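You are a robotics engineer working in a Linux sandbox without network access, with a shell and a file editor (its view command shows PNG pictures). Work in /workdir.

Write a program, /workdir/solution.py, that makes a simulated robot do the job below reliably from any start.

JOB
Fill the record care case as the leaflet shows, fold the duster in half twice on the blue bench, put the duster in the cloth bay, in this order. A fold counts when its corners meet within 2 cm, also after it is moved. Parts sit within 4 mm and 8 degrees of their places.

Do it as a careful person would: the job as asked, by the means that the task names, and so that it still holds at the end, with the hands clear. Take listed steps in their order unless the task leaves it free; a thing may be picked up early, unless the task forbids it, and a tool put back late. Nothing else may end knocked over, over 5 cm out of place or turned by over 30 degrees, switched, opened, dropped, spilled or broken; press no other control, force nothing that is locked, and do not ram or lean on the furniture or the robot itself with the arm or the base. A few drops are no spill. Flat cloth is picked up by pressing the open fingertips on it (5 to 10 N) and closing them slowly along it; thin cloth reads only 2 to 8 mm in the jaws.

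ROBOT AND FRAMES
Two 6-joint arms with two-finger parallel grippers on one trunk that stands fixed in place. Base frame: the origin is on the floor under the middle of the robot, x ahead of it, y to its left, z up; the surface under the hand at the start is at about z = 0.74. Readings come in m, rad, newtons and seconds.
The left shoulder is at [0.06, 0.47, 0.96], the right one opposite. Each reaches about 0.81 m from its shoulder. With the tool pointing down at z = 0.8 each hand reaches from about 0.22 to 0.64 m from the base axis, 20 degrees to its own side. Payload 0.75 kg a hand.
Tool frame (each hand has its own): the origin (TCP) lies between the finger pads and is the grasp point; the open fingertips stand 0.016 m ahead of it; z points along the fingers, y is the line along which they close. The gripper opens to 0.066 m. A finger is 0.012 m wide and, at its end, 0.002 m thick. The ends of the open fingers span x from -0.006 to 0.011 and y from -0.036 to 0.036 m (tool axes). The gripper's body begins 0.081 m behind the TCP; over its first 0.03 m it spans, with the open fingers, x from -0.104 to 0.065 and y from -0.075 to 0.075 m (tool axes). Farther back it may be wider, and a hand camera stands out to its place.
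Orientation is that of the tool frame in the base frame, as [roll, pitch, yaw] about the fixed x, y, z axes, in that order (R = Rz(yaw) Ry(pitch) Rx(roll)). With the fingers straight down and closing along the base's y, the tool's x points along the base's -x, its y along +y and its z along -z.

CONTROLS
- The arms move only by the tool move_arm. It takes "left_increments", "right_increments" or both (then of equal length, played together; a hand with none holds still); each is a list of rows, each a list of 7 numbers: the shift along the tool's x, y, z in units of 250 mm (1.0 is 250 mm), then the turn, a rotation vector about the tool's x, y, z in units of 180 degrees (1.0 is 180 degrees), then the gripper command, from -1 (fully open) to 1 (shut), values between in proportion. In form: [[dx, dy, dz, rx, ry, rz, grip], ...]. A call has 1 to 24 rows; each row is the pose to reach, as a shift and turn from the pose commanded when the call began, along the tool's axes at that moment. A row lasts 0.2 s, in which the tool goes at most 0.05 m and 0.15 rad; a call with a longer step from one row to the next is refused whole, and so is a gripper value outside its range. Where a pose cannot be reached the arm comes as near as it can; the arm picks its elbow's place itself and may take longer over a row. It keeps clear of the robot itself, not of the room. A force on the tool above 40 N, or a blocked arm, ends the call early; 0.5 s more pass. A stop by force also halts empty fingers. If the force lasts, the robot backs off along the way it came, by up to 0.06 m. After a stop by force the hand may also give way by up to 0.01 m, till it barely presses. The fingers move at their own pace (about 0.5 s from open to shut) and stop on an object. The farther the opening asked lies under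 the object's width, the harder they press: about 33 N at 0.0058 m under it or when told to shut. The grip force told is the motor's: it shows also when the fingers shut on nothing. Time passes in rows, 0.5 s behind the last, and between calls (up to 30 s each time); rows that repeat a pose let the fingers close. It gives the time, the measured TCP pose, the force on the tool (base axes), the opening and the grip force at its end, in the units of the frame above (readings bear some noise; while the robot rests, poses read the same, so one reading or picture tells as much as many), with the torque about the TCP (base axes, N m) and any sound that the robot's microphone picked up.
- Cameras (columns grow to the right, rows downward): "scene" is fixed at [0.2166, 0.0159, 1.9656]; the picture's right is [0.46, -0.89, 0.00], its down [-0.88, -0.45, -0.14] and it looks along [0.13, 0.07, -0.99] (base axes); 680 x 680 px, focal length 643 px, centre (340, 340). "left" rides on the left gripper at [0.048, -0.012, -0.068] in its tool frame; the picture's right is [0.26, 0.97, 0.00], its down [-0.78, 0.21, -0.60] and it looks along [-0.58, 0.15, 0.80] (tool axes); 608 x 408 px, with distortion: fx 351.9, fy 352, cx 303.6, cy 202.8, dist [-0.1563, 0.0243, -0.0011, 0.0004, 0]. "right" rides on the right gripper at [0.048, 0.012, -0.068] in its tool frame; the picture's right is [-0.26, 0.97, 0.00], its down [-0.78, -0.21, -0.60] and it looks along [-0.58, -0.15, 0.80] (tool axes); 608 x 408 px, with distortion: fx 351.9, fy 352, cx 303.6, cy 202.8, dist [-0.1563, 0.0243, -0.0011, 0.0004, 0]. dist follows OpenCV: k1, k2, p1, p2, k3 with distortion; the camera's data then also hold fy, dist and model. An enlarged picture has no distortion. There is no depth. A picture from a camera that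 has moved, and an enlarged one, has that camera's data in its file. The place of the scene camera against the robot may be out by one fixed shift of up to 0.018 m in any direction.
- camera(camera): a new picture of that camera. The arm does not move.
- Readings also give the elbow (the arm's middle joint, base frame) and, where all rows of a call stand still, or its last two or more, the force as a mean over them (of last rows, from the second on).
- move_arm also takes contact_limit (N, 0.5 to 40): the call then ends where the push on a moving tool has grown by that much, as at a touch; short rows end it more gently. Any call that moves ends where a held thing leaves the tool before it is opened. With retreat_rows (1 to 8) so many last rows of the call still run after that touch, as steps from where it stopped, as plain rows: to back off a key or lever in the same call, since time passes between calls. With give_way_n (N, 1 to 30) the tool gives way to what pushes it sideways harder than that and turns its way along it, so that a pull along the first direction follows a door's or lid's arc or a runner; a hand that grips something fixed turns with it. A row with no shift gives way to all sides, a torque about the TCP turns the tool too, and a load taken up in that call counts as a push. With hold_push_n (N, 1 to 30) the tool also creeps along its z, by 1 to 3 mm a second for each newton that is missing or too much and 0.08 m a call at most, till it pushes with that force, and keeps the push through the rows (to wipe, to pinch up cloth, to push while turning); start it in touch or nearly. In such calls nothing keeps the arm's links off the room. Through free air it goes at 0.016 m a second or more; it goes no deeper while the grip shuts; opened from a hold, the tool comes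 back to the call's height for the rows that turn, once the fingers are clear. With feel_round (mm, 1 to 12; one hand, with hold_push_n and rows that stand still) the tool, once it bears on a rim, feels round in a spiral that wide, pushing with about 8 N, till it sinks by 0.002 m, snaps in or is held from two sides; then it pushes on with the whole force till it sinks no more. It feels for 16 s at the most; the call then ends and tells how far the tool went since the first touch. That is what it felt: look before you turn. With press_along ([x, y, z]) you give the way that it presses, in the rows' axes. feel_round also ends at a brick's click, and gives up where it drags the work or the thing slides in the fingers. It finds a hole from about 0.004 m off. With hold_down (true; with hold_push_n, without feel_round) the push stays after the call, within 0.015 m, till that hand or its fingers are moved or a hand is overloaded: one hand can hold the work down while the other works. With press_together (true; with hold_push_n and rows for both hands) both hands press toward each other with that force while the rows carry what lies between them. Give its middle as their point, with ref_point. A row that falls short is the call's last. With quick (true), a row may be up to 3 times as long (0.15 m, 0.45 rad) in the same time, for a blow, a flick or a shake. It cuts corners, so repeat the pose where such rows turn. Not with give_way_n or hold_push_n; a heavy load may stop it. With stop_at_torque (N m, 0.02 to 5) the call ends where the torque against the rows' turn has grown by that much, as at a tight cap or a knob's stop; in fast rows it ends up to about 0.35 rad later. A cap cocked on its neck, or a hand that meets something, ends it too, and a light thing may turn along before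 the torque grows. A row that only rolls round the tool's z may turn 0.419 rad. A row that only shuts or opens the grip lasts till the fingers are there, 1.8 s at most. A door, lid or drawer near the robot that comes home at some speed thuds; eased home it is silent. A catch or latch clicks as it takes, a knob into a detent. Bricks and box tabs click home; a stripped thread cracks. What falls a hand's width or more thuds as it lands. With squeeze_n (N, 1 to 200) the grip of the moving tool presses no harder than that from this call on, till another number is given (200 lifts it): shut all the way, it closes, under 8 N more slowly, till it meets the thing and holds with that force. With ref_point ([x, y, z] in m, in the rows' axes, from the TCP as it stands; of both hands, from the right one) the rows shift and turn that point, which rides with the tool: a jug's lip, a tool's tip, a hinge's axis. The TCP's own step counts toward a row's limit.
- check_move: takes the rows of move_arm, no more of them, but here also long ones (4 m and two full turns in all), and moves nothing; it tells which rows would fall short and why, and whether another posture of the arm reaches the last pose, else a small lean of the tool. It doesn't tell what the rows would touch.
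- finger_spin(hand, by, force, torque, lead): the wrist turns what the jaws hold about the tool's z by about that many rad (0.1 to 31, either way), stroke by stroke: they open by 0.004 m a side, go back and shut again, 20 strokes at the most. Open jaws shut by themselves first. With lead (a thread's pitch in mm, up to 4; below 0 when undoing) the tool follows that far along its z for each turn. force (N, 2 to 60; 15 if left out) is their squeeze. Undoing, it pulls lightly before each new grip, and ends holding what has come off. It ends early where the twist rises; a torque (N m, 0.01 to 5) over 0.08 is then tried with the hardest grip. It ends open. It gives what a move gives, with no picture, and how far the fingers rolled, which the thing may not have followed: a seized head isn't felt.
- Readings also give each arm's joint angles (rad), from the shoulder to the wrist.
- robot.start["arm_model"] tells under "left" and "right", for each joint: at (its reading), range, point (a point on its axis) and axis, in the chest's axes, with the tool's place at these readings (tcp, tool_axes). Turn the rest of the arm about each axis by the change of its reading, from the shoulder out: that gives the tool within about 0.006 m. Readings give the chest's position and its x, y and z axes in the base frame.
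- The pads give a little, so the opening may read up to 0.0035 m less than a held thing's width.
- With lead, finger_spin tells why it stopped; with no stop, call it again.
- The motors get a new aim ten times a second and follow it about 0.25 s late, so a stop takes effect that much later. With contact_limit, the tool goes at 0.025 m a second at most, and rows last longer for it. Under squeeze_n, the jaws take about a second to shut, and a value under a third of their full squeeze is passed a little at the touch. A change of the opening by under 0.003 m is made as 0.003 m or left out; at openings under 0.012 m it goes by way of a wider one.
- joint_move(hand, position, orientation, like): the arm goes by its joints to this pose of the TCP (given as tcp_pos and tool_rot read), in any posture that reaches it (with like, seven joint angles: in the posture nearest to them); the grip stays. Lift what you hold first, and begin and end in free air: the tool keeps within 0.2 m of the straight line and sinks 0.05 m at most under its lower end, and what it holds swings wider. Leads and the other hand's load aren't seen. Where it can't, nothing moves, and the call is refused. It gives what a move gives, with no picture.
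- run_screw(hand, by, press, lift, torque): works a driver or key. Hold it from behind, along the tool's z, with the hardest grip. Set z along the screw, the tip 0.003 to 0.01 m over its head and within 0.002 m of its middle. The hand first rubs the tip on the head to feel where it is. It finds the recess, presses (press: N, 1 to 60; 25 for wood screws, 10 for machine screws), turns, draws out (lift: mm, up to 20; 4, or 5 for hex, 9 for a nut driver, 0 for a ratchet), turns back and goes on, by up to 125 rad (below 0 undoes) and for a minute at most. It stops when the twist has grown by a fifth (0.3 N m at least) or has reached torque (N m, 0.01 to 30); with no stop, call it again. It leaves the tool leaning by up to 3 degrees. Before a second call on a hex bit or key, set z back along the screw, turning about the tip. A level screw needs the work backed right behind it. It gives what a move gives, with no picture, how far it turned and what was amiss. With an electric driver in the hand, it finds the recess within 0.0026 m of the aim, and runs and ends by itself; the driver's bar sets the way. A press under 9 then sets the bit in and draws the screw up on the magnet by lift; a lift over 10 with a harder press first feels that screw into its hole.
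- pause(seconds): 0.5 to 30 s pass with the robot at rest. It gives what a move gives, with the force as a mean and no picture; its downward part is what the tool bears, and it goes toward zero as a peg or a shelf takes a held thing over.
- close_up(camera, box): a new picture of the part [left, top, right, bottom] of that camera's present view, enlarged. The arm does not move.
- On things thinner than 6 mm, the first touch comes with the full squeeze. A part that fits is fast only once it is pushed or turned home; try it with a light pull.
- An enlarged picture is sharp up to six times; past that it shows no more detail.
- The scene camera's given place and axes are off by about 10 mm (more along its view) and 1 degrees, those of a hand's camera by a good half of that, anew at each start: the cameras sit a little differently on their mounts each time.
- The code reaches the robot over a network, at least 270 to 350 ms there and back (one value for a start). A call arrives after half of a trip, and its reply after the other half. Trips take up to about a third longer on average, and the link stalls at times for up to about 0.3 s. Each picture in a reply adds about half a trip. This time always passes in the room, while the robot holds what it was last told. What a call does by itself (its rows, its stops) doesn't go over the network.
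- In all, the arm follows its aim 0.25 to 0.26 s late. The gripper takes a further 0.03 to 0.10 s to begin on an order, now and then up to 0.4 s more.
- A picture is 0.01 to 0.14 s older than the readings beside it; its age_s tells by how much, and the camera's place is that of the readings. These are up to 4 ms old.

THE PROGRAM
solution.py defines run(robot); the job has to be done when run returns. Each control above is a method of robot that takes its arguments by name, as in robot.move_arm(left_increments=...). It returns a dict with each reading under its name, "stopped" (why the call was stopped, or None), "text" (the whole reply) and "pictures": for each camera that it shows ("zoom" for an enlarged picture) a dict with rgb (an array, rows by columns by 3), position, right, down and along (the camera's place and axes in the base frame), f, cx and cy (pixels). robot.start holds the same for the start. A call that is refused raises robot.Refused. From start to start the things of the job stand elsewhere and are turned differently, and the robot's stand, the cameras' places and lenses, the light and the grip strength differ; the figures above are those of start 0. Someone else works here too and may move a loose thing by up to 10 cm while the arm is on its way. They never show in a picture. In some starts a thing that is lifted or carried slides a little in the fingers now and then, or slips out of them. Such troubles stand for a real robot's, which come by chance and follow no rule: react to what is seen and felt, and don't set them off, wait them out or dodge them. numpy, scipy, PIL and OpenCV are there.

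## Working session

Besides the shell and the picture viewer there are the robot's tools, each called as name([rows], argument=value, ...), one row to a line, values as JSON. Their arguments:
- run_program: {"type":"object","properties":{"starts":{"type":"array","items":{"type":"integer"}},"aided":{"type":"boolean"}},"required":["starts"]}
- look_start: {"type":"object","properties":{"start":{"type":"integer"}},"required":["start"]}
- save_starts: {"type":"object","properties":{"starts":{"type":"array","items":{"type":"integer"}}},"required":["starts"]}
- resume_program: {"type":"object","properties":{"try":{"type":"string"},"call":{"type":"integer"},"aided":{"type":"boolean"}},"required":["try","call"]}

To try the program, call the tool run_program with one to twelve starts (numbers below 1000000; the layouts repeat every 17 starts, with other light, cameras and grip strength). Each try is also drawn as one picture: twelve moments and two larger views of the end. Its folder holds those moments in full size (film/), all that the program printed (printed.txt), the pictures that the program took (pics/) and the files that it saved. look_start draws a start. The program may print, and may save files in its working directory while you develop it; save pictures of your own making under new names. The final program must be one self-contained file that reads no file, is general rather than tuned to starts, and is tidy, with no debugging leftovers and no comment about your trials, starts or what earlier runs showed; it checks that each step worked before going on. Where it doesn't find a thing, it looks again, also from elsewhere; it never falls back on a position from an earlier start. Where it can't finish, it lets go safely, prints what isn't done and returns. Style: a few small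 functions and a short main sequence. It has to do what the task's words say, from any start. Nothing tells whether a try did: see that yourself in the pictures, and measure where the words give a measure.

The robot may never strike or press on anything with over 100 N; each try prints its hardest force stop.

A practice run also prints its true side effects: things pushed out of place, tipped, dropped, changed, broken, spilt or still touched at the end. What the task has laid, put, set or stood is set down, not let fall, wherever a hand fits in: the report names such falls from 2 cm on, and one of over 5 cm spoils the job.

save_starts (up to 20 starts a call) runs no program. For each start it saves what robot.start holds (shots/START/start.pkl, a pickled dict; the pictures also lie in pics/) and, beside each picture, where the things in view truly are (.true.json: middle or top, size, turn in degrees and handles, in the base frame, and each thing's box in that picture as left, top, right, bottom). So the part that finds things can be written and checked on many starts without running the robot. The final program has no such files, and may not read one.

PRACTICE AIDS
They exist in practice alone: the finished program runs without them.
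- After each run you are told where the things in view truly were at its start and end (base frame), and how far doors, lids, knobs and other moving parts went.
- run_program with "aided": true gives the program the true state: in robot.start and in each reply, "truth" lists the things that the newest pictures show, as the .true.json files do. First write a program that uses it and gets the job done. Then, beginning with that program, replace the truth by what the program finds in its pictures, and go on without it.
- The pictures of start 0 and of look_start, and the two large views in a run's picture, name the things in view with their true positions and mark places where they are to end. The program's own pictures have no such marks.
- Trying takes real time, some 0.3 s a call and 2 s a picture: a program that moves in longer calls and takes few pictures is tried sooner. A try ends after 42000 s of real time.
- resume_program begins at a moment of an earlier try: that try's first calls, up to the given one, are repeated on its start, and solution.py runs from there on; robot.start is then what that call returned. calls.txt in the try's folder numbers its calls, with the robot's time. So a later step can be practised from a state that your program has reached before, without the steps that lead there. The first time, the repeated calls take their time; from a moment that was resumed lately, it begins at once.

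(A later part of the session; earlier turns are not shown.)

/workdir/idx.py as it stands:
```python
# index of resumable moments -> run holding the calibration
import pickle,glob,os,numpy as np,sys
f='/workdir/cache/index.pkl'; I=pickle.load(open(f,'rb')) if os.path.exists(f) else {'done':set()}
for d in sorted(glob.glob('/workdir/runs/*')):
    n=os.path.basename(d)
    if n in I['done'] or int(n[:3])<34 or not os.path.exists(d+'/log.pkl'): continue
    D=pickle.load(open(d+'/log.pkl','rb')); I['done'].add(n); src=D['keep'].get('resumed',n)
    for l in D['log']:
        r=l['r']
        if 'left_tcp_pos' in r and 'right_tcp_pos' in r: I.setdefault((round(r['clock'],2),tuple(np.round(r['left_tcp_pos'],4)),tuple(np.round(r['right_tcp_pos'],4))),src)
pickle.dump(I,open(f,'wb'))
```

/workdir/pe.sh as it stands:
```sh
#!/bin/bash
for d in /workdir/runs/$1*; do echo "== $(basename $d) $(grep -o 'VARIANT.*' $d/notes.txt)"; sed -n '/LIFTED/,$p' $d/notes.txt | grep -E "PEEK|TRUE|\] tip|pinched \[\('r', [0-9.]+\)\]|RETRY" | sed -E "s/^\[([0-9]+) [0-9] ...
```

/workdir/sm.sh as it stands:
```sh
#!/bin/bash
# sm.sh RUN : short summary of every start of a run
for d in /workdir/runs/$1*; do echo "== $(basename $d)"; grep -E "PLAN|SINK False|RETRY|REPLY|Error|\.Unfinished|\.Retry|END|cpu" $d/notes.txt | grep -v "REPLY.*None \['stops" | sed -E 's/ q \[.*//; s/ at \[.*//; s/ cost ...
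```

```bash
cd /workdir && ./pe.sh 151; python3 t47.py 151; ./sm.sh 151
```

```text
== 151_start148 VARIANT 1
335 released [[186,367,2],[-113,367,1],[-112,370,1],[188,366,1]] d [299 298 2 3 301 300] top 0.746
358 PEEK 5 0 [r 45.1 28 l 22.6 24] far [175,375] [6,-4] near [-94,379] [-10,-4]
367 PEEK 5 5 [r 22.1 27 l 21.7 23] far [175,363] [6,-4] near [-96,373] [-9,-4]
379 PEEK shut [r 2.0 -3 l 1.8 -1] far [170,357] [15,-12] near [-93,365] [-13,-4]
395 released [[-128,374,1],[-128,376,1],[-170,296,-3],[-169,289,-3]] d [ 2 89 94 90 96 7] top 0.768
== 151_start153 VARIANT 1
327 released [[180,377,2],[-119,368,1],[-118,369,1],[180,376,1]] d [299 298 1 1 299 298] top 0.744
348 PEEK 5 0 [r 45.0 22 l 21.6 14] far [163,388] [2,-2] near [-107,378] [0,1]
359 PEEK 5 5 [r 20.8 26 l 21.1 20] far [163,378] [3,-2] near [-106,367] [0,2]
371 PEEK shut [r 1.6 0 l 2.6 -1] far [161,375] [2,-1] near [-102,360] [0,2]
387 released [[-120,387,1],[-132,380,3],[-131,383,2],[-131,382,1]] d [14 12 12 3 3 1] top 0.758
407 tip [-11,10,0]
423 pinched [r 1.8]
434 released [[67,152,7],[60,157,10],[61,163,8],[64,162,7]] d [ 9 13 10 6 7 3] top 0.768
442 END [[67,152,7],[60,157,10],[61,163,8],[64,162,7]] d [ 9 13 10 6 7 3] top 0.768
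== 151_start157 VARIANT 0
397 released [[185,367,2],[-113,370,2],[-113,371,1],[185,365,1]] d [298 298 2 1 298 298] top 0.75
419 PEEK 5 0 [r 44.5 27 l 22.1 16] far [170,377] [1,-2] near [-99,381] [-1,0]
428 PEEK 5 5 [r 22.4 30 l 22.7 23] far [171,366] [1,-2] near [-101,371] [-1,0]
439 PEEK shut [r 2.0 -2 l 2.8 -1] far [167,364] [2,-2] near [-94,373] [-1,1]
455 released [[-122,393,1],[-126,391,3],[-126,393,1],[-126,388,1]] d [5 4 6 3 4 5] top 0.757
478 tip [-19,5,0]
493 pinched [r 2.2]
505 released [[57,168,7],[37,172,10],[39,172,9],[50,172,7]] d [21 19 8 2 13 11] top 0.765
515 END [[57,168,7],[37,172,10],[39,172,9],[50,172,7]] d [21 19 8 2 13 11] top 0.765
== 151_start158 VARIANT 0
312 released [[180,373,2],[-117,371,1],[-120,368,1],[179,372,1]] d [297 300 2 4 296 299] top 0.751
332 PEEK 5 0 [r 45.4 24 l 21.4 18] far [169,380] [-1,-1] near [-101,383] [-3,-2]
340 PEEK 5 5 [r 21.8 26 l 21.2 19] far [169,368] [-1,0] near [-103,372] [-2,-2]
350 PEEK shut [r 1.6 -2 l 2.9 -1] far [164,368] [1,0] near [-93,377] [-3,-2]
365 released [[-130,367,1],[-132,378,2],[-133,380,1],[-132,367,2]] d [11 13 2 2 11 13] top 0.765
385 tip [-19,1,0]
402 pinched [r 1.8]
413 released [[56,146,7],[65,144,9],[66,152,8],[56,149,7]] d [ 9 12 3 8 10 10] top 0.772
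421 END [[56,146,7],[65,144,9],[66,152,8],[56,149,7]] d [ 9 12 3 8 10 10] top 0.772
== 151_start159 VARIANT 1
344 released [[181,376,2],[-117,369,2],[-118,370,1],[181,374,1]] d [298 299 2 2 298 299] top 0.743
365 PEEK 5 0 [r 44.2 25 l 21.3 19] far [170,382] [0,-1] near [-98,384] [-3,-1]
376 PEEK 5 5 [r 21.3 27 l 22.1 21] far [172,373] [0,-1] near [-100,373] [-2,0]
388 PEEK shut [r 2.2 0 l 3.1 -1] far [167,369] [1,-1] near [-96,370] [-2,0]
403 released [[-131,373,1],[-131,379,3],[-132,380,1],[-132,371,1]] d [6 7 2 2 8 9] top 0.755
423 tip [-12,-3,0]
439 pinched [r 2.5]
450 released [[93,129,7],[93,129,10],[93,130,8],[92,130,7]] d [3 1 1 2 3 1] top 0.764
458 END [[93,129,7],[93,129,10],[93,130,8],[92,130,7]] d [3 1 1 2 3 1] top 0.764
== 151_start160 VARIANT 0
283 released [[187,557,2],[-113,558,2],[-112,557,1],[187,553,1]] d [300 299 4 2 300 299] top 0.753
304 PEEK 5 0 [r 44.3 26 l 21.6 18] far [174,564] [1,-1] near [-96,569] [0,0]
313 PEEK 5 5 [r 21.1 30 l 22.4 22] far [176,555] [1,-2] near [-98,561] [0,1]
324 PEEK shut [r 1.9 -1 l 3.5 0] far [170,551] [1,-2] near [-92,558] [0,1]
340 released [[-121,567,1],[-125,566,4],[-124,568,2],[-124,565,1]] d [5 3 4 3 3 3] top 0.757
360 tip [-13,9,0]
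377 pinched [r 2.7]
389 released [[88,122,7],[79,128,10],[81,129,9],[87,125,7]] d [11 10 3 2 9 7] top 0.765
397 END [[88,122,7],[79,128,10],[81,129,9],[87,125,7]] d [11 10 3 2 9 7] top 0.765
== 151_start161 VARIANT 0
303 released [[182,374,2],[-115,371,1],[-118,369,1],[181,372,1]] d [297 300 2 4 296 299] top 0.751
324 PEEK 5 0 [r 44.4 28 l 20.6 18] far [170,383] [-1,-1] near [-99,383] [-2,-1]
334 PEEK 5 5 [r 22.7 26 l 22.7 22] far [173,376] [-1,0] near [-100,372] [-2,-1]
345 PEEK shut [r 2.4 -2 l 4.6 -2] far [168,371] [-1,0] near [-97,372] [-2,-1]
361 released [[-128,379,1],[-131,376,4],[-133,376,2],[-132,375,1]] d [5 6 6 3 3 2] top 0.751
381 tip [-7,0,0]
396 pinched [r 2.4]
407 released [[67,162,7],[65,162,10],[64,165,8],[63,164,7]] d [4 4 4 4 4 2] top 0.767
415 END [[67,162,7],[65,162,10],[64,165,8],[63,164,7]] d [4 4 4 4 4 2] top 0.767
== 151_start162 VARIANT 1
390 released [[185,375,2],[-113,369,1],[-115,368,1],[183,373,1]] d [298 300 3 2 296 298] top 0.75
411 PEEK 5 0 [r 44.2 22 l 22.1 16] far [175,380] [-1,-1] near [-95,382] [-3,-1]
421 PEEK 5 5 [r 23.0 26 l 21.8 22] far [176,370] [-2,-1] near [-97,373] [-2,0]
433 PEEK shut [r 1.6 -1 l 4.5 0] far [168,371] [0,-1] near [-96,367] [-3,0]
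448 released [[-125,382,1],[-127,382,3],[-128,382,2],[-127,380,1]] d [3 3 3 1 3 2] top 0.757
468 tip [-13,8,0]
483 pinched [r 1.6]
494 released [[51,167,7],[44,164,10],[45,170,8],[49,169,7]] d [8 7 3 6 8 4] top 0.766
502 END [[51,167,7],[44,164,10],[45,170,8],[49,169,7]] d [8 7 3 6 8 4] top 0.766
== 151_start163 VARIANT 1
311 released [[177,373,2],[-121,366,2],[-122,367,1],[177,373,1]] d [298 299 1 2 298 299] top 0.749
332 PEEK 5 0 [r 45.4 27 l 21.8 16] far [165,382] [-1,0] near [-103,380] [-2,0]
341 PEEK 5 5 [r 21.4 28 l 22.4 19] far [167,369] [0,0] near [-105,369] [-2,1]
352 PEEK shut [r 1.9 -1 l 3.2 -2] far [160,360] [1,1] near [-102,369] [-2,0]
367 released [[-127,380,1],[-129,384,3],[-130,385,2],[-131,379,1]] d [5 6 4 2 6 6] top 0.762
387 tip [-17,0,0]
404 pinched [r 1.6]
415 released [[49,176,7],[38,174,9],[43,178,8],[46,178,7]] d [11 6 4 6 9 3] top 0.769
423 END [[49,176,7],[38,174,9],[43,178,8],[46,178,7]] d [11 6 4 6 9 3] top 0.769
== 151_start164 VARIANT 0
308 released [[180,374,2],[-118,367,1],[-117,370,1],[181,373,1]] d [298 297 2 3 299 298] top 0.744
330 PEEK 5 0 [r 45.1 27 l 21.7 22] far [168,382] [5,-3] near [-101,380] [-2,1]
338 PEEK 5 5 [r 22.9 27 l 22.1 23] far [170,371] [5,-2] near [-102,369] [-2,1]
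350 PEEK shut [r 1.6 -2 l 1.6 -2] far [167,364] [19,-13] near [-98,362] [-5,-1]
366 released [[-131,364,1],[-131,371,2],[-180,162,-12],[-6,269,1]] d [ 7 208 157 215 161 205] top 0.773
== 151_start165 VARIANT 1
306 released [[182,373,2],[-117,364,1],[-116,368,1],[183,371,1]] d [299 298 2 4 300 299] top 0.743
326 PEEK 5 0 [r 45.1 23 l 21.6 19] far [169,382] [2,-2] near [-100,378] [0,2]
335 PEEK 5 5 [r 21.6 28 l 21.1 21] far [169,369] [2,-2] near [-100,370] [0,3]
348 PEEK shut [r 1.7 -1 l 1.7 0] far [167,361] [9,-4] near [-99,361] [-2,2]
363 released [[-129,352,1],[-134,373,1],[-190,262,-17],[-71,211,1]] d [ 22 110 152 126 174 131] top 0.786
== 151_start166 VARIANT 0
345 released [[185,372,2],[-114,368,2],[-115,369,1],[184,371,1]] d [299 300 2 2 298 299] top 0.751
366 PEEK 5 0 [r 45.1 24 l 22.1 16] far [173,379] [0,0] near [-96,382] [-1,0]
375 PEEK 5 5 [r 23.0 27 l 22.7 22] far [175,365] [0,0] near [-98,374] [-2,0]
387 PEEK shut [r 2.0 -1 l 2.8 -1] far [167,351] [1,0] near [-93,375] [-2,1]
403 released [[-122,365,1],[-127,370,3],[-127,371,1],[-127,362,1]] d [7 8 6 2 8 9] top 0.76
423 tip [-16,4,0]
439 pinched [r 2.5]
450 released [[49,156,7],[51,159,9],[52,159,8],[47,160,7]] d [4 4 4 1 5 5] top 0.76
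458 END [[49,156,7],[51,159,9],[52,159,8],[47,160,7]] d [4 4 4 1 5 5] top 0.76
151_164 max 215 R 1.6 L 1.6 | Rin 16 Rx -0.0 | L top  9.9 bot 10.9 Lx  2.5  1.5 z 2.2 roll  -7 F 19 24 21
151_165 max 174 R 1.7 L 1.7 | Rin 14 Rx -0.6 | L top 10.1 bot 11.1 Lx  1.2  0.2 z 1.4 roll  -1 F 21 21 20
151_148 max  96 R 2.0 L 1.8 | Rin 16 Rx -3.0 | L top  8.6 bot  9.6 Lx -3.1 -4.6 z 1.8 roll  -4 F 18 20 20
151_153 max  14 R 1.6 L 2.6 | Rin 16 Rx  1.0 | L top 10.1 bot 10.1 Lx  2.2  1.7 z -0.2 roll  -1 F 15 22 20
151_157 max   6 R 2.0 L 2.8 | Rin 16 Rx -0.1 | L top 10.9 bot 10.4 Lx  1.0  1.0 z 1.1 roll  -5 F 21 3 22
151_166 max   9 R 2.0 L 2.8 | Rin 18 Rx -0.0 | L top 10.1 bot 10.1 Lx -0.7  0.3 z 1.0 roll  -4 F 16 21 20
151_158 max  13 R 1.6 L 2.9 | Rin 18 Rx  0.7 | L top 10.9 bot  8.9 Lx -0.3  1.7 z 2.1 roll  -3 F 19 18 18
151_159 max   9 R 2.2 L 3.1 | Rin 16 Rx -1.8 | L top 10.6 bot 10.1 Lx  2.3  2.8 z 2.1 roll  -6 F 22 20 20
151_163 max   6 R 1.9 L 3.2 | Rin 13 Rx -1.0 | L top 10.0 bot 10.5 Lx  1.2  1.7 z 0.5 roll  -6 F 16 19 21
151_160 max   5 R 1.9 L 3.5 | Rin 19 Rx  1.6 | L top 11.1 bot  8.6 Lx  1.6  1.1 z 2.4 roll  -5 F 19 20 21
151_162 max   3 R 1.6 L 4.5 | Rin 15 Rx -0.8 | L top 10.2 bot  8.7 Lx -2.2 -0.2 z 0.4 roll  -1 F 19 18 18
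151_161 max   6 R 2.4 L 4.6 | Rin 17 Rx -0.1 | L top 10.3 bot  8.3 Lx  0.6  2.6 z 1.9 roll  -5 F 20 23 22
== 151_start148
50 bl R 0.19 t0.0; 72 sa R 0.16 t3.4; 93 rw drag R -0.12 t41.3; 110 rw R 0.92 t10.7; 134 ssp R 0.69 t10.3; x; x; 165 rb set_down L 1.63 t27.5; 184 rb R 0.44 t0.0; 207 sfb R 0.26 t10.3; 227 sb R 0.72 t24.1; 249 wb R 0.61 t27.5; 303 REPLY move_arm stopped in row 1 (L hand): the held thing left the tool; the commanded pose is now the meas; 307 REPLY move_arm stopped in row 1 (L hand): the held thing left the tool; the commanded pose is now the meas; 310 REPLY move_arm stopped in row 1 (L hand): the held thing left the tool; the commanded pose is now the meas; 353 REPLY move_arm stopped in row 1 (L hand): the held thing left the tool; the commanded pose is now the meas; <run_path>.Unfinished: the duster's outline was not found; 410 cpu 29.030262083; 
== 151_start153
49 bl R 1.11 t27.5; 72 sa R 0.46 t3.4; 93 rw drag R -0.05 t17.2; 107 rw R 0.85 t6.9; 128 ssp R 0.56 t6.9; 149 rb set_down L 2.10 t30.9; 166 rb R 0.43 t0.0; 187 sfb R 0.37 t13.8; 206 sb R 0.16 t0.0; 228 wb set_down R 1.23 t37.8; 246 wb R 0.03 t0.0; 301 REPLY move_arm stopped in row 1 (L hand): the held thing left the tool; the commanded pose is now the meas; 305 REPLY move_arm stopped in row 1 (L hand): the held thing left the tool; the commanded pose is now the meas; 350 REPLY move_arm stopped in row 1 (R hand): the held thing L the tool; the commanded pose is now the measure; 352 REPLY move_arm stopped in row 1 (R hand): the held thing L the tool; the commanded pose is now the measure; 442 TRUE END [[67,152,7],[60,157,10],[61,163,8],[64,162,7]] d [ 9 13 10  6  7  3] top 0.768; 442 cpu 31.263710541000002; 
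== 151_start157
53 bl R 0.19 t0.0; 74 sa R 0.15 t3.4; 97 rw drag R -0.11 t37.8; 117 rw drag R -0.01 t6.9; 133 rw R 0.77 t7.3; 157 ssp R 0.68 t13.8; x; 186 rb set_down L 2.19 t34.4; 206 rb R 0.42 t0.0; 229 wb set_down R 0.93 t30.9; 248 sfb set_down R 1.46 t41.3; 268 sfb R 0.06 t0.0; 291 sb R 0.17 t0.0; 312 wb R 0.03 t0.0; 367 REPLY move_arm stopped in row 1 (L hand): the held thing left the tool; the commanded pose is now the meas; 373 REPLY move_arm stopped in row 1 (L hand): the held thing left the tool; the commanded pose is now the meas; 423 REPLY move_arm stopped in row 1 (R hand): the held thing L the tool; the commanded pose is now the measure; 430 REPLY move_arm stopped in row 1 (R hand): the held thing L the tool; the commanded pose is now the measure; 515 TRUE END [[57,168,7],[37,172,10],[39,172,9],[50,172,7]] d [21 19  8  2 13 11] top 0.765; 515 cpu 39.675704543; 
== 151_start158
48 bl R 0.34 t10.3; 70 sa R 0.27 t6.9; 91 rw drag R -0.07 t24.1; 106 rw R 0.75 t7.1; 129 ssp R 0.63 t10.3; 150 rb set_down L 1.31 t30.9; 167 rb R 0.46 t0.0; 190 sfb R 0.64 t24.1; 211 sb R 0.15 t0.0; 230 wb R 0.63 t27.5; 393 REPLY move_arm stopped in row 1 (R hand): the held thing L the tool; the commanded pose is now the measure; 396 REPLY move_arm stopped in row 1 (R hand): the held thing L the tool; the commanded pose is now the measure; 421 TRUE END [[56,146,7],[65,144,9],[66,152,8],[56,149,7]] d [ 9 12  3  8 10 10] top 0.772; 421 cpu 30.29209006; 
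== 151_start159
48 bl R 0.35 t6.9; 67 sa R 0.28 t10.3; 89 rw drag R -0.08 t41.3; 104 rw drag R -0.04 t14.0; 118 rw R 0.86 t10.6; 140 ssp R 0.41 t0.0; x; x; x; 174 rb R 1.63 t24.1; 197 sfb R 0.98 t27.5; 217 sb R 0.15 t0.0; 236 wb set_down R 1.02 t34.4; 255 wb R 0.03 t0.0; x; 314 REPLY move_arm stopped in row 1 (L hand): the held thing left the tool; the commanded pose is now the meas; 318 REPLY move_arm stopped in row 1 (L hand): the held thing left the tool; the commanded pose is now the meas; 322 REPLY move_arm stopped in row 1 (L hand): the held thing left the tool; the commanded pose is now the meas; 367 REPLY move_arm stopped in row 1 (R hand): the held thing L the tool; the commanded pose is now the measure; 458 TRUE END [[93,129,7],[93,129,10],[93,130,8],[92,130,7]] d [3 1 1 2 3 1] top 0.764; 458 cpu 33.251121948; 
== 151_start160
48 bl R 0.20 t0.0; 65 sa R 0.26 t0.0; 85 rw drag R -0.05 t20.6; 97 rw R 1.19 t17.0; 121 ssp R 1.02 t24.1; 141 rb R 0.77 t0.0; 143 RETRY rb 'the record brush is not where it was') open 0.0432 ['take', 'g', 'see_part']; 149 rb R 0.90 t0.0; 169 sfb R 0.24 t6.9; 188 sb R 0.36 t10.3; 208 wb R 0.61 t24.1; 307 REPLY move_arm stopped in row 1 (R hand): the held thing L the tool; the commanded pose is now the measure; 314 REPLY move_arm stopped in row 1 (R hand): the held thing L the tool; the commanded pose is now the measure; 367 REPLY move_arm stopped in row 1 (R hand): the held thing L the tool; the commanded pose is now the measure; 372 REPLY move_arm stopped in row 1 (R hand): the held thing L the tool; the commanded pose is now the measure; 397 TRUE END [[88,122,7],[79,128,10],[81,129,9],[87,125,7]] d [11 10  3  2  9  7] top 0.765; 397 cpu 31.116419604; 
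== 151_start161
48 bl R 0.18 t0.0; 65 sa R 0.20 t6.9; 85 rw drag R -0.06 t20.6; 100 rw R 0.84 t7.1; 121 ssp R 0.69 t0.0; 143 rb set_down L 1.99 t34.4; 160 rb R 0.44 t0.0; 180 sfb R 0.32 t13.8; 198 sb R 0.20 t0.0; 218 wb R 0.62 t27.5; 271 REPLY move_arm stopped in row 1 (L hand): the held thing left the tool; the commanded pose is now the meas; 274 REPLY move_arm stopped in row 1 (L hand): the held thing left the tool; the commanded pose is now the meas; 277 REPLY move_arm stopped in row 1 (L hand): the held thing left the tool; the commanded pose is now the meas; 280 REPLY move_arm stopped in row 1 (L hand): the held thing left the tool; the commanded pose is now the meas; 415 TRUE END [[67,162,7],[65,162,10],[64,165,8],[63,164,7]] d [4 4 4 4 4 2] top 0.767; 415 cpu 29.299138672999998; 
== 151_start162
51 bl R 0.18 t0.0; 70 sa R 0.29 t10.3; 92 rw drag R -0.10 t48.1; 107 rw drag R -0.03 t10.2; 121 rw R 0.88 t6.9; 144 ssp R 0.69 t13.8; 146 RETRY ssp 'the spare stylus pod is not where it was') open 0.0474 ['take', 'g', 'see_part']; 152 ssp set_down R 1.07 t34.4; 168 ssp R 0.33 t0.0; x; x; 198 rb set_down L 1.17 t27.5; 214 rb R 0.43 t0.0; x; x; 249 sfb set_down R 1.25 t41.3; 264 sfb R 0.03 t0.0; 284 sb R 0.29 t6.9; 307 wb R 0.59 t24.1; 361 REPLY move_arm stopped in row 1 (L hand): the held thing left the tool; the commanded pose is now the meas; 365 REPLY move_arm stopped in row 1 (L hand): the held thing left the tool; the commanded pose is now the meas; 368 REPLY move_arm stopped in row 1 (L hand): the held thing left the tool; the commanded pose is now the meas; 414 REPLY move_arm stopped in row 1 (R hand): the held thing L the tool; the commanded pose is now the measure; 502 TRUE END [[51,167,7],[44,164,10],[45,170,8],[49,169,7]] d [8 7 3 6 8 4] top 0.766; 502 cpu 37.794264971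; 
== 151_start163
49 bl R 0.18 t0.0; 70 sa R 0.74 t27.5; 92 rw drag R -0.06 t20.6; 107 rw R 0.85 t7.1; 129 ssp R 0.48 t3.4; 149 rb set_down L 1.40 t27.5; 165 rb R 0.44 t0.0; x; 191 sfb R 0.24 t10.3; 211 sb R 0.22 t0.0; 230 wb R 0.97 t27.5; 288 REPLY move_arm stopped in row 1 (L hand): the held thing left the tool; the commanded pose is now the meas; 335 REPLY move_arm stopped in row 1 (R hand): the held thing L the tool; the commanded pose is now the measure; 342 REPLY move_arm stopped in row 1 (R hand): the held thing L the tool; the commanded pose is now the measure; 394 REPLY move_arm stopped in row 1 (R hand): the held thing L the tool; the commanded pose is now the measure; 423 TRUE END [[49,176,7],[38,174,9],[43,178,8],[46,178,7]] d [11  6  4  6  9  3] top 0.769; 423 cpu 29.620997796; 
== 151_start164
50 bl R 0.19 t0.0; 70 sa R 0.24 t6.9; 90 rw drag R -0.06 t20.6; 105 rw R 0.79 t7.2; 127 ssp R 0.57 t6.9; 146 rb set_down L 1.80 t30.9; 162 rb R 0.43 t0.0; 185 sfb R 0.40 t17.2; 204 sb R 0.14 t0.0; 222 wb R 0.60 t27.5; x; 326 REPLY move_arm stopped in row 1 (L hand): the held thing left the tool; the commanded pose is now the meas; 340 REPLY move_arm stopped in row 1 (L hand): the held thing left the tool; the commanded pose is now the meas; 342 REPLY move_arm stopped in row 1 (R hand): the held thing L the tool; the commanded pose is now the measure; <run_path>.Unfinished: the duster's outline was not found; 378 cpu 28.489499528; 
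== 151_start165
48 bl R 0.19 t0.0; 65 sa R 0.16 t3.4; 86 rw drag R -0.12 t44.7; 102 rw R 0.97 t17.4; 122 ssp R 0.68 t10.3; x; 146 rb set_down L 1.60 t30.9; 164 rb R 0.43 t0.0; 185 sfb R 0.26 t10.3; 203 sb R 0.72 t24.1; 224 wb R 0.61 t27.5; 276 REPLY move_arm stopped in row 1 (L hand): the held thing left the tool; the commanded pose is now the meas; 279 REPLY move_arm stopped in row 1 (L hand): the held thing left the tool; the commanded pose is now the meas; 282 REPLY move_arm stopped in row 1 (L hand): the held thing left the tool; the commanded pose is now the meas; 329 REPLY move_arm stopped in row 1 (R hand): the held thing L the tool; the commanded pose is now the measure; <run_path>.Unfinished: the duster's outline was not found; 378 cpu 25.567654109000003; 
== 151_start166
49 bl R 0.19 t0.0; 68 sa R 0.12 t0.0; 91 rw drag R -0.07 t24.1; 106 rw R 0.76 t7.0; 126 ssp R 0.99 t17.2; x; x; x; 169 rb set_down L 1.99 t37.8; 187 rb R 0.42 t0.0; 208 sfb R 0.33 t13.8; 229 sb R 0.17 t0.0; 249 wb set_down R 1.05 t34.4; 265 wb R 0.03 t0.0; 316 REPLY move_arm stopped in row 1 (L hand): the held thing left the tool; the commanded pose is now the meas; 320 REPLY move_arm stopped in row 1 (L hand): the held thing left the tool; the commanded pose is now the meas; 323 REPLY move_arm stopped in row 1 (L hand): the held thing left the tool; the commanded pose is now the meas; 369 REPLY move_arm stopped in row 1 (R hand): the held thing L the tool; the commanded pose is now the measure; 458 TRUE END [[49,156,7],[51,159,9],[52,159,8],[47,160,7]] d [4 4 4 1 5 5] top 0.76; 458 cpu 32.761683141; 
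```

```bash
cd /workdir && cat src/60_cloth.py src/70_main.py
```

```text
# ---------------------------------------------------------------- seeing the duster

SIDE = 0.2995
HALF = SIDE / 2 + 0.02  # the most that a folded side may measure
Patch = namedtuple("Patch", "area border")  # points all over the duster, and along its edge where that is not hidden


def yellow_patch(view, middle, half, faint=0.5):
    """The duster as the view shows it within half of a point, with what its sheen makes faint; None if it does not."""
    cell = half / 280
    ticks = np.arange(-half, half, cell)
    points = lift(grid(middle[0] + ticks, middle[1] + ticks), middle[2]).reshape(len(ticks), len(ticks), 3)
    pixels = view.project(points)
    yellow, known = -view.tints(pixels)[..., 1], view.shows(pixels)
    _, labels = cv2.connectedComponents(cv2.morphologyEx(((yellow > faint) & known).astype(np.uint8), cv2.MORPH_OPEN, np.ones((3, 3))))
    area = ((np.bincount(labels.ravel(), (yellow > 0.8).ravel()) * cell ** 2 > 0.002)[labels] & (labels > 0)).astype(np.uint8)
    if not area.any():
        return None
    cv2.drawContours(area, cv2.findContours(area, cv2.RETR_EXTERNAL, cv2.CHAIN_APPROX_NONE)[0], -1, 1, -1)
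    edge = cv2.morphologyEx(area, cv2.MORPH_GRADIENT, cv2.getStructuringElement(cv2.MORPH_CROSS, (3, 3)))
    return Patch(points[area > 0], points[edge & cv2.erode(known.astype(np.uint8), np.ones((7, 7)), borderValue=0) > 0])


def beside_case(scene, view):
    """The view with the case and its parts blanked out."""
    view = without(view, scene.places)
    hide(view, apply(scene.case, grid((-1, 1), (-1, 1), (0, 1)) * (*CASE, RIM)))
    return view


def four_corners(patch):
    """Corners of the straight sides that fit a patch, leftward round from the near right; None if a side is hidden."""
    corners = cv2.boxPoints(cv2.minAreaRect(patch.area[:, :2].astype(np.float32))).astype(float)
    around = corners - corners.mean(0)
    corners, points = corners[np.argsort(np.arctan2(around[:, 1], around[:, 0]))], patch.border[:, :2]
    for width in (0.025, 0.012, 0.006):
        lines = []
        for start, end in zip(corners, np.roll(corners, -1, 0)):
            along, length = unit(end - start), np.linalg.norm(end - start)
            s, d = ((points - start) @ [[along[0], -along[1]], [along[1], along[0]]]).T
            side = (np.abs(d) < width) & (s > width) & (s < length - width)
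            if side.sum() < 40 or np.ptp(s[side]) < 0.4 * length:
                return None
            dx, dy, x, y = cv2.fitLine(points[side].astype(np.float32) * 1000, cv2.DIST_HUBER, 0, 0.01, 0.001).ravel()
            lines.append(np.cross((x / 1000, y / 1000, 1), (dx, dy, 0)))
        crossings = np.cross(np.roll(lines, 1, 0), lines)
        corners = crossings[:, :2] / crossings[:, 2:]
    return lift(corners, BENCH)


def overview(scene):
    """A new picture of the fixed camera."""
    view = View(scene.robot.camera(camera="scene")["pictures"]["scene"])
    view.T = scene.whole.T
    return view


def find_duster(scene, view):
    return yellow_patch(beside_case(scene, view), scene.case[:3, 3] + (0.1, 0.3, 0), 0.55)


def see_duster(scene, arm):
    """Its corners as this hand's camera sees them, looking from other sides where that is needed."""
    scene.latest = overview(scene)
    patch = find_duster(scene, scene.latest)
    for attempt, turn in enumerate(TURNS):
        area = patch.area if patch else apply(scene.case, lift(grid((-0.1, 0.2), (0.2, 0.6)), 0))
        middle, size = (area.min(0) + area.max(0)) / 2, np.ptp(area, axis=0).max()
        if view := look_at(scene, arm, middle, 0.25 + 0.75 * size + 0.05 * min(attempt, 2), turn):
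            patch = yellow_patch(beside_case(scene, view), middle, 0.6 * size + 0.08)
            if patch and (corners := four_corners(patch)) is not None:
                park(scene, arm)
                return corners
    raise Unfinished("the duster's outline was not found")


def duster_moved(scene):
    """Whether the fixed camera now shows it where the bench was bare, or bare bench where it was."""
    views = scene.latest, overview(scene)
    patches = [find_duster(scene, view) for view in views]
    return any(patch and shows_bench(view, patch.area[None, ::3]).mean() > 0.02 for patch, view in zip(patches, views[::-1]))


def spans(corners):
    """Its two lengths away from the robot and its two lengths across."""
    return np.linalg.norm(corners[[[1, 2], [3, 2]]] - corners[[[0, 3], [0, 1]]], axis=-1)


def edge_touch(corners, side, inset):
    """The touch inside the middle of a side, heading inward; the sides are right, far, left and near."""
    start, end = corners[side], corners[(side + 1) % 4]
    inward = np.cross((0, 0, 1), unit(end - start))
    return np.r_[(start + end) / 2 + inset * inward, bearing(inward), 0, 0]


# ---------------------------------------------------------------- handling cloth
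# A touch is where the fingertips are, their heading, and how they lean ahead and to the left (as tangents).

def touch_at(frame, x, y, z, yaw, ahead=0, left=0):
    return np.r_[apply(frame, (x, y, z)), heading(frame) + yaw, ahead, left]


def touching(touch):
    """The tool pose for a touch."""
    ahead, left = flat(0, 0, 0, touch[3])[:3, :2].T
    z = unit(touch[4] * ahead + touch[5] * left - (0, 0, 1))
    y, T = unit(left - z * (left @ z)), np.eye(4)
    T[:3, :3] = np.c_[np.cross(y, z), y, z]
    return raised(pose(touch[:3]) @ T, 0.0085 * abs(T[2, 0])) @ pose(-PAD)


def present_touch(arm, near):
    """The touch of a hand as it stands, with its heading counted near to this angle."""
    T = arm.T
    yaw = bearing(T[:3, 1] - T[:3, 2] * T[2, 1] / T[2, 2]) - QUARTER_TURN
    lean = apply(flat(0, 0, 0, -yaw), T[:3, 2] / -T[2, 2])[:2]
    return np.r_[apply(raised(T, -0.0085 * abs(T[2, 0])), PAD), near + (yaw - near + np.pi) % (2 * np.pi) - np.pi, lean]


def reaching(arm, touch, level):
    """That pose, leaning farther where the arm's reach needs it; level turns the hand so that it need not roll."""
    out = unit(apply(flat(0, 0, 0, -touch[3]), touch[:3] - arm.foot[:3, 3])[:2])
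    against = min(out @ unit(touch[4:]), 0) * min(np.linalg.norm(touch[4:]) / 0.3, 1)
    more = (np.arctan(out[1] / out[0]), np.sign(out[0]), 0) if level else (0, *unit(out - against * unit(touch[4:])))
    for lean in np.tan(np.arange(0, 1.25, 0.01)):
        T = touching(touch + lean * np.r_[0, 0, 0, more])
        if arm.joints(T)[2] > 0.7 and arm.joints(T)[1] < 1.15:
            return T
    raise Unfinished("the duster is out of the %s hand's reach" % arm.side)


def joint_paths(routes, step, level=False):
    """Each arm's way along its route of touches, all in step."""
    legs = [np.linalg.norm(np.diff(route, axis=0) * np.repeat([1, 0.15], 3), axis=1) for route in routes.values()]
    marks = np.r_[0, np.cumsum(np.max(legs, axis=0))]
    ticks = np.linspace(0, marks[-1], int(marks[-1] / step) + 2)[1:]
    between = {arm: np.transpose([np.interp(ticks, marks, column) for column in np.transpose(route)]) for arm, route in routes.items()}
    return {arm: [arm.joints(reaching(arm, touch, level)) for touch in touches] for arm, touches in between.items()}


def pushing(aim, push):
    """The joint aim with as much on top as makes the soft joints press straight down by push newtons."""
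    levers = [forward(aim)[2, 3] - forward(aim + step)[2, 3] for step in 1e-4 * np.eye(6)]
    return aim + push * GIVE * levers / 1e-4


def press(scene, touches, opening, pushes):
    """Press the open fingertips on the cloth; gives the joint aims that keep them so."""
    poses, aims = {arm: reaching(arm, touch, True) for arm, touch in touches.items()}, {}
    if any(hand_room(scene, T, opening, None) < 0.001 for T in poses.values()):
        raise Unfinished("there is no room for the hand at the duster")
    for (arm, T), push in zip(poses.items(), pushes):
        arm.grip = opening
        travel(scene, arm, raised(T, 0.04))
        down = arm.leads([arm.joints(raised(T, height)) for height in np.linspace(0.036, 0, 13)], False)
        aims[arm] = down + [pushing(down[-1], push * share) for share in (0.5, 1, 1, 1)]
    if duster_moved(scene):
        raise Retry("the duster is not where it was")
    play(aims)
    return {arm: rows[-1] for arm, rows in aims.items()}


def set_jaws(aims, opening):
    """Take the jaws to this opening at these aims. Cloth that shifts in them can end a call early."""
    for arm in aims:
        arm.grip = opening
    for _ in range(2):
        with suppress(Retry):
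            return play({arm: [aim] for arm, aim in aims.items()})


def holds_cloth(arm):
    return arm.grip == 0 and arm.opening > 0.0008


def carry(routes, step=0.015):
    """Take the pinched cloth from where the hands are along their routes."""
    paths = joint_paths({arm: [present_touch(arm, route[0][3]), *route] for arm, route in routes.items()}, step)
    for _ in range(4):
        try:
            play({arm: arm.leads(path, True) for arm, path in paths.items()})
            paths = None
        except Retry:
            done = sum(np.linalg.norm(np.array(path) - arm.q, axis=1) for arm, path in paths.items()).argmin()
            paths = {arm: path[done:] for arm, path in paths.items()}
        if not all(map(holds_cloth, routes)):
            raise Retry("the duster is not in the jaws")
        if not paths:
            return
    raise Retry("an arm is held up")


def pinch(scene, touches, opening, pushes, creep=0):
    """Press on the cloth, shut the jaws slowly along it while the touches creep by so much, and lift the tips clear."""
    aims = press(scene, touches, opening, pushes)
    ways = {arm: arm.joints(reaching(arm, touch + creep, True)) - arm.joints(reaching(arm, touch, True)) for arm, touch in touches.items()}
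    for share in [*np.linspace(0.1, 1, 10), 1]:
        set_jaws({arm: aim + share * ways[arm] for arm, aim in aims.items()}, opening * (1 - share))
    carry({arm: [present_touch(arm, touch[3]) + (0, 0, 0.01, 0, 0, 0)] for arm, touch in touches.items()}, 0.004)


def release(scene, arms):
    """Open the jaws slowly where they are, and take the hands away."""
    aims = {arm: backward(inv(arm.shoulder) @ arm.aim) for arm in arms if arm.grip == 0}
    for opening in (0.008, 0.014, 0.02):
        set_jaws(aims, opening)
    for arm in arms:
        persist(arm.follow, arm.line(arm.T, raised(arm.T, 0.04), 0.006))
    for arm in arms:
        park(scene, arm)


def slide(scene, arm, start, goal):
    """Pull the cloth over the bench under the open fingertips."""
    press(scene, {arm: start}, OPEN, [5])
    path = [arm.q] + joint_paths({arm: [start, goal]}, 0.008, True)[arm]
    ways = np.clip(np.diff(path, axis=0) / 0.0012, -1, 1)
    ways[:, 1] = 1
    aims = [pushing(arm.lead(q, way), 5) for q, way in zip(path[1:], ways)]
    play({arm: aims + aims[-1:]})
    release(scene, [arm])


# ---------------------------------------------------------------- folding the duster
# Both hands pinch the ends of the fold line and lift it, so that the halves hang side by side. They are laid down
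# trailing, as a layer that is pushed keeps a wave; the second time they are drawn up over the bench's edge.
# The routes are the right hand's touches: in the folding frame for the folds, in the case's frame into the bay.

SPREAD = np.array([0.17, 0.19])  # the middle of the duster before it is folded
Fold = namedtuple("Fold", "insets nearer leans opening pushes route")
FIRST_FOLD = Fold(insets=(0.01, 0.012), nearer=(0.001, 0.001), leans=(0.45, 0), opening=0.04, pushes=(14, 14), route=[
    (0.14, 0.065, 0.16, 1.27, 0.5, 0), (0.108, 0.095, 0.16, 0.97, 0.5, 0), (0.073, 0.145, 0.16, 0.67, 0.5, 0),
    (0.03, 0.216, 0.147, 0.3, 0.4, 0.1), (0.032, 0.178, 0.125, 0.23, 0.3, 0.1), (0.035, 0.135, 0.095, 0.15, 0.2, 0.1),
    (0.037, 0.098, 0.06, 0.09, 0.1, 0.1), (0.04, 0.069, 0.025, 0.05, 0.1, 0.1), (0.04, 0.049, 0.004, 0.02, 0.1, 0.1)])
SECOND_FOLD = Fold(insets=(0.0145, 0.011), nearer=(0.002, 0.0015), leans=(0.5, -0.25), opening=0.045, pushes=(25, 27), route=[
    (-0.03, 0.061, 0.15, QUARTER_TURN, 0.5, 0.2), (-0.03, 0.061, 0.04, QUARTER_TURN, 0.5, 0.4),
    (0.02, 0.061, 0.012, QUARTER_TURN, 0.5, 0.3), (0.15, 0.061, 0.005, QUARTER_TURN, 0.5, 0.3)])
INTO_BAY = [
    (0.04, 0.222, 0.052, 0.68, 0.3, 0.3), (0.066, 0.172, 0.052, 0.3, 0.3, 0.3), (0.05, 0.13, 0.042, -0.08, 0.3, 0.2),
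    (0, 0.086, 0.024, -0.45, 0.3, 0.2), (-0.056, 0.026, 0.014, -0.62, 0.3, 0.2)]


def folding_frame(scene, left, right):
    """A frame on the bench's near edge, between the arms and clear of the case's left wall."""
    leftmost = apply(scene.case, lift(outline(CASE, 0, 0.01)[0], 0))[:, 1].max()
    return flat(scene.edge, max(leftmost, (left.foot + right.foot)[1, 3] / 2 + 0.02), BENCH)


def next_pull(frame, corners):
    """The pull by one side that the open duster needs to lie flat and square where both hands reach it, if any."""
    slack, off = SIDE - spans(corners).min(1), SPREAD - apply(inv(frame), corners.mean(0))[:2]
    askew = abs(edge_touch(corners, 0, 0)[3] - QUARTER_TURN)
    if slack.max() < 0.011 and np.abs(off).max() < 0.015 and askew < 0.08:
        return None
    axis = slack.argmax() if slack.max() > 0.011 else np.abs(off).argmax()
    outward = np.eye(2)[axis] * np.sign(off[axis])
    start = edge_touch(corners, int(np.round(bearing(outward) / QUARTER_TURN) + 1) % 4, 0.04)
    goal = touch_at(frame, *SPREAD + (SIDE / 2 - 0.04) * outward, 0, bearing(-outward))
    goal[:2] += outward * max(slack[axis] + 0.005 - (goal - start)[:2] @ outward, 0)
    for touch in (start, goal):
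        touch[3] = (touch[3] + 0.75 * np.pi) % np.pi - 0.75 * np.pi
    return start, goal


def fold(scene, left, right, corners, way):
    """Fold the duster along the line from the middle of its right side to the middle of its left side."""
    for inset in way.insets[0] + np.arange(0, 0.013, 0.002):
        touch = edge_touch(corners, 0, inset) + (-way.nearer[0], 0, 0, 0, way.leans[0], 0)
        if hand_room(scene, reaching(right, touch, True), way.opening, None) > 0.001:
            break
    touches = {right: touch, left: np.r_[edge_touch(corners, 2, way.insets[1])[:3] - (way.nearer[1], 0, 0), touch[3], way.leans[1], 0]}
    pinch(scene, touches, way.opening, way.pushes)
    lifted = {arm: present_touch(arm, QUARTER_TURN) + (0, 0, 0.15, 0, 0, 0) for arm in touches}
    carry({arm: [touch] for arm, touch in lifted.items()})
    for arm, touch in lifted.items():
        arm.trim = arm.trim + arm.joints(reaching(arm, touch, False)) - arm.q
    width = np.linalg.norm((lifted[left] - lifted[right])[:2]) + 0.004
    route = [touch_at(folding_frame(scene, left, right), *touch) for touch in way.route]
    carry({right: route, left: [touch + (width * np.cos(touch[3]), width * np.sin(touch[3]), 0, 0, way.leans[1] - touch[4], 0) for touch in route]})
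    release(scene, [left, right])


def fold_twice(scene, arms):
    """Look at the duster and take the next step with it, till it lies folded in four."""
    left, right = arms
    for _ in range(16):
        corners = see_duster(scene, left)
        lengths = spans(corners).max(1)
        folded = lengths < 0.7 * SIDE
        if (lengths[folded] > HALF).any():
            raise Unfinished("the duster's corners do not meet")
        if folded.all():
            return
        try:
            if folded.any():
                fold(scene, left, right, corners, SECOND_FOLD)
            elif pull := next_pull(folding_frame(scene, left, right), corners):
                slide(scene, left, *pull)
            else:
                fold(scene, left, right, corners, FIRST_FOLD)
        except Retry:
            release(scene, arms)
    raise Unfinished("the duster could not be folded")


# ---------------------------------------------------------------- putting the duster in its bay

def corner_tip(scene, arm, guess, inward):
    """Where a corner's tip is, from two close views, as it may stand up."""
    crossings, points = [], []
    for turn in (-0.6, 0.4):
        view = look_at(scene, arm, guess + 0.01 * inward, 0.18, turn)
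        patch = view and yellow_patch(beside_case(scene, view), guess + 0.03 * inward, 0.07)
        if patch is None:
            raise Retry("the duster's corner is not where it was")
        depths = patch.area @ inward
        points.append(patch.area[depths < depths.min() + 0.001].mean(0))
        ray = unit(points[-1] - view.T[:3, 3])
        crossings.append(np.eye(3) - np.outer(ray, ray))
    return np.r_[np.linalg.solve(sum(crossings), sum(map(np.dot, crossings, points)))[:2], BENCH]


def draw_in(scene, arm, bite):
    """Take the closed corner, where all layers join, and draw the duster in a curve over the wall into the bay.

    One finger holds the layers down; the other, a little lower, sweeps the tip up against it.
    A small bite takes all layers, where a large one would take only the upper two.
    """
    corners = see_duster(scene, arm)
    inward = unit(corners[3] - corners[1])
    ahead, tip = np.cross(inward, (0, 0, 1)), corner_tip(scene, arm, corners[1], inward)
    opening = bite + 0.005
    touch = np.r_[tip + (bite - opening / 2) * inward + 0.007 * ahead, bearing(ahead), 0.2, 0.05]
    pinch(scene, {arm: touch}, opening, [20], np.r_[(opening / 2 + 0.002) * inward, 0, 0, 0.07])
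    carry({arm: [touch_at(scene.case, *touch) for touch in INTO_BAY]}, 0.01)


def in_bay(scene, arm):
    """Whether the hand's camera shows the duster inside the bay, no larger than a neat quarter."""
    middle = apply(scene.case, (*BAY[0], FLOOR + 0.004))
    view = look_at(scene, arm, middle + (0, 0.03, 0), 0.42, 0)
    patch = view and yellow_patch(without(view, scene.places), middle, 0.2, faint=0.65)
    park(scene, arm)
    if patch is None:
        return False
    size = cv2.minAreaRect(patch.area[:, :2].astype(np.float32))[1]
    return within(BAY, apply(inv(scene.case), patch.area)).min() > -0.012 and max(size) < HALF


def stow(scene, arms):
    """Lay the folded duster in the bay, and see that all is in its place."""
    right = arms[1]
    for bite in (0.02, 0.023, 0.026, 0.03):
        survey(scene, arms)
        try:
            draw_in(scene, right, bite)
            break
        except Retry:
            continue
        finally:
            release(scene, [right])
    survey(scene, arms)
    if not in_bay(scene, right):
        raise Unfinished("the duster does not lie folded in its bay")
    for part in PARTS:
        if not scene.seated(part):
            raise Unfinished("the %s has left its pocket" % part.name)


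# ---------------------------------------------------------------- the job

def get_ready(robot, arms):
    """Clear the fixed camera's view, find the case, and calibrate both arms on it."""
    eye = robot.start["pictures"]["scene"]["position"]
    for poses in zip(*[parking_poses(arm, eye) for arm in arms]):
        for arm, T in zip(arms, poses):
            arm.parking = T
            persist(arm.swing_aside)
        with suppress(Unfinished):
            scene = Scene(robot)
            break
    else:
        raise Unfinished("the case was not found")
    for arm in arms:
        calibrate(arm, scene.case)
        persist(arm.swing_aside)
    return scene


def give_up(arm):
    """Set down what the hand holds, let go and lift the hand clear."""
    def rows(heights):
        return {arm.side + "_increments": [arm.row(raised(arm.aim, height)) for height in heights]}

    with suppress(arm.robot.Refused):
        if arm.grip == 0:
            arm.robot.move_arm(**rows(np.linspace(-0.01, -0.24, 24)), contact_limit=15)
            arm.grip = min(arm.opening + 2 * EASE + 0.004, OPEN)
            arm.robot.move_arm(**rows([0, 0, 0]))
        if arm.T[2, 3] < SAFE:
            arm.robot.move_arm(**rows(np.linspace(0.01, 0.12, 12)))


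def run(robot):
    arms = [Arm(robot, "left"), Arm(robot, "right")]
    steps = {"fill the case": pack, "fold the duster twice": fold_twice, "put the duster in its bay": stow}
    try:
        scene = get_ready(robot, arms)
        for name, step in list(steps.items()):
            step(scene, arms)
            del steps[name]
    except (Unfinished, Retry, robot.Refused) as trouble:
        for arm in arms:
            give_up(arm)
        print("Stopped: %s. Not done: %s." % (trouble, "; ".join(steps)))
```

```bash
cd /workdir && cat e67.py e41.py trc.py; cat build.sh; python3 -c "import mujoco; print(mujoco.__version__)"
```

```text
SECOND_FOLD=SECOND_FOLD._replace(pushes=(25,14))
def brief(S,label,*arms):
    S.zoom(apply(S.case,(0.03,0.3,0)),0.18); c=apply(inv(S.case),truth_corners(S.robot,S))[:,:2]
    for a in arms: a.look()
    note('PEEK',label,[(a.side[0],mm(a.opening).item(),round(a.force[2].item())) for a in arms],'far',mi(c[0]),mi(c[3]-c[0]),'near',mi(c[1]),mi(c[2]-c[1]))
_pinch=pinch
def jaws(aims,openings):
    for arm,o in zip(aims,openings): arm.grip=o
    for _ in range(2):
        with suppress(Retry): return play({arm: [aim] for arm, aim in aims.items()})
def pinch(scene,touches,opening,pushes,creep=0):
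    if opening<0.042: return _pinch(scene,touches,opening,pushes,creep)
    right,left=touches; v=1
    aims=press(scene,touches,opening,pushes)
    steps=[(k,0) for k in range(1,6)]+[(5,k) for k in range(1,6)]+[(k,k) for k in (6,7,8,9,10,10)]
    for s in steps:
        jaws(aims,opening*(1-np.array(s[::-1] if v else s)/10))
        if s in((5,0),(5,5)): brief(scene,str(s),right,left)
    carry({arm: [present_touch(arm, touch[3]) + (0, 0, 0.01, 0, 0, 0)] for arm, touch in touches.items()}, 0.004)
    note('pinched',[(a.side[0],mm(a.opening).item()) for a in touches]); brief(scene,'shut',right,left)
def _ft(S,arms):
    global SECOND_FOLD
    SECOND_FOLD=SECOND_FOLD._replace(insets=[(0.0145,0.011),(0.0115,0.011)][variant(2)])
wrap('fold_twice',before=_ft)
wrap('stow',lambda r,S,arms: note('DONE'))
run=harness(run)
wrap('stow',lambda r,S,arms: note('DONE'))
run=harness(run)

# tracing wrappers for the cloth
def mm(v): return (np.asarray(v)*1000).round(1)
def mi(v): return str((np.asarray(v)*1000).round().astype(int).tolist()).replace(' ','')
def wrap(name,after=None,before=None,owner=None):
    f=getattr(owner,name) if owner else globals()[name]
    def g(*a,**k):
        if before: before(*a,**k)
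        r=f(*a,**k)
        if after: after(r,*a,**k)
        return r
    if owner: setattr(owner,name,g)
    else: globals()[name]=g
def truth_corners(robot,S): return apply(room(robot,S),np.array(thing(robot,'duster')['own_corners']))
def tcorners(S,label='',half=0.26,at=(0.02,0.26,0)):
    robot=S.robot; v=S.zoom(apply(S.case,at),half)
    if not robot.truth: return
    t=thing(robot,'duster'); c=truth_corners(robot,S); KEEP.setdefault('corners',{})[v.n]=c
    d=np.linalg.norm(c[:,None]-c,axis=-1)*1000
    note('TRUE',label,mi(apply(inv(S.case),c)),'d',d[np.triu_indices(4,1)].round().astype(int),'top',t['top_z']); return c
def variant(n):
    f='/workdir/cache/variant'; k=int(open(f).read()) if os.path.exists(f) else 0; open(f,'w').write(str(k+1)); note('VARIANT',k%n); return k%n
def packed(robot,pat,jump=True):
    S,L,R=resumed(robot,pat); S.places={p:S.pocket(p) for p in PARTS}; S.leaflet=None; S.duster=None
    if jump:
        L.jump(L.parking); R.jump(R.parking); S.find_leaflet(S.zoom(apply(S.case,(0.15,0,0)),0.38))
    return S,L,R
def _sd(r,S,a):
    extra=''
    if S.robot.truth:
        c=truth_corners(S.robot,S); d=np.linalg.norm(c[:,None,:2]-r[:,:2],axis=-1); extra='off '+mi(c[:,:2]-r[d.argmin(1),:2])
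    note('see',a.side[0],mi(apply(inv(S.case),r)[:,:2]),'spans',mi(spans(r)),extra)
wrap('see_duster',_sd)
wrap('release',lambda r,S,arms: tcorners(S,'released'))
wrap('pinch',lambda r,S,t,o,p,c=0: note('pinched',[(a.side[0],mm(a.opening).item()) for a in t]))
wrap('press',lambda r,S,t,o,p: note('pressed',[(a.side[0],mi(present_touch(a,0)[:3]-t[a][:3]),'roll',round(a.T[2,1],3),'lean',present_touch(a,0)[4].round(2).item(),a.force[2].round().item()) for a in t]))
wrap('slide',before=lambda S,a,s,g: note('slide',mi(apply(inv(S.case),s[:3])),s[3].round(2),'->',mi(apply(inv(S.case),g[:3])),g[3].round(2)))
wrap('in_bay',lambda r,S,a: (tcorners(S,'END',0.16,(0,0.06,0)),note('IN_BAY',r)))
wrap('release',before=lambda S,arms: sys.exc_info()[1] and note('RETRY cloth',repr(sys.exc_info()[1])[:100],[a.opening for a in arms]))
def which(robot):
    """the run whose log holds the moment that is resumed"""
    import glob
    I=pickle.load(open('/workdir/cache/index.pkl','rb')); I.pop('done'); r=robot.start
    K=np.array([np.r_[k[0]/1000,k[1],k[2]] for k in I]); return list(I.values())[np.linalg.norm(K-np.r_[r['clock']/1000,r['left_tcp_pos'],r['right_tcp_pos']],axis=1).argmin()]
def tips(S,*arms): return [mi(apply(inv(S.case),present_touch(a,0)[:3])) for a in arms]
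SC=[]
wrap('fold_twice',before=lambda S,arms: (SC.append(S),note('PACKED')))
wrap('duster_moved',lambda r,S: r and note('MOVED'))
wrap('give_up',before=lambda a: a.side=='left' and note(traceback.format_exc()))
def _carry(r,routes,*a):
    S=SC and SC[-1]
    if S and S.robot.truth and len(routes)==2 and min(a.T[2,3] for a in routes)>BENCH+0.1:
        S.robot.camera(camera='scene'); note('LIFTED',*tips(S,*routes),mi(apply(inv(S.case),truth_corners(S.robot,S))))
wrap('carry',_carry)
wrap('corner_tip',lambda r,S,a,g,i: note('tip',mi(r-g)))
def _pj(r,S,t,o,p,c=0): [S.robot.close_up(camera=a.side,box=[200,0,500,225]) for a in t]
wrap('pinch',_pj)
#!/bin/bash
# build.sh [experiment.py] : src -> solution.py (with the harness if an experiment is named)
cd /workdir; python3 idx.py; cat src/*.py > core.py
if [ -n "$1" ]; then cat core.py dev.py "$@" > solution.py; else cp core.py solution.py; fi
python3 -m py_compile solution.py
3.10.0
```

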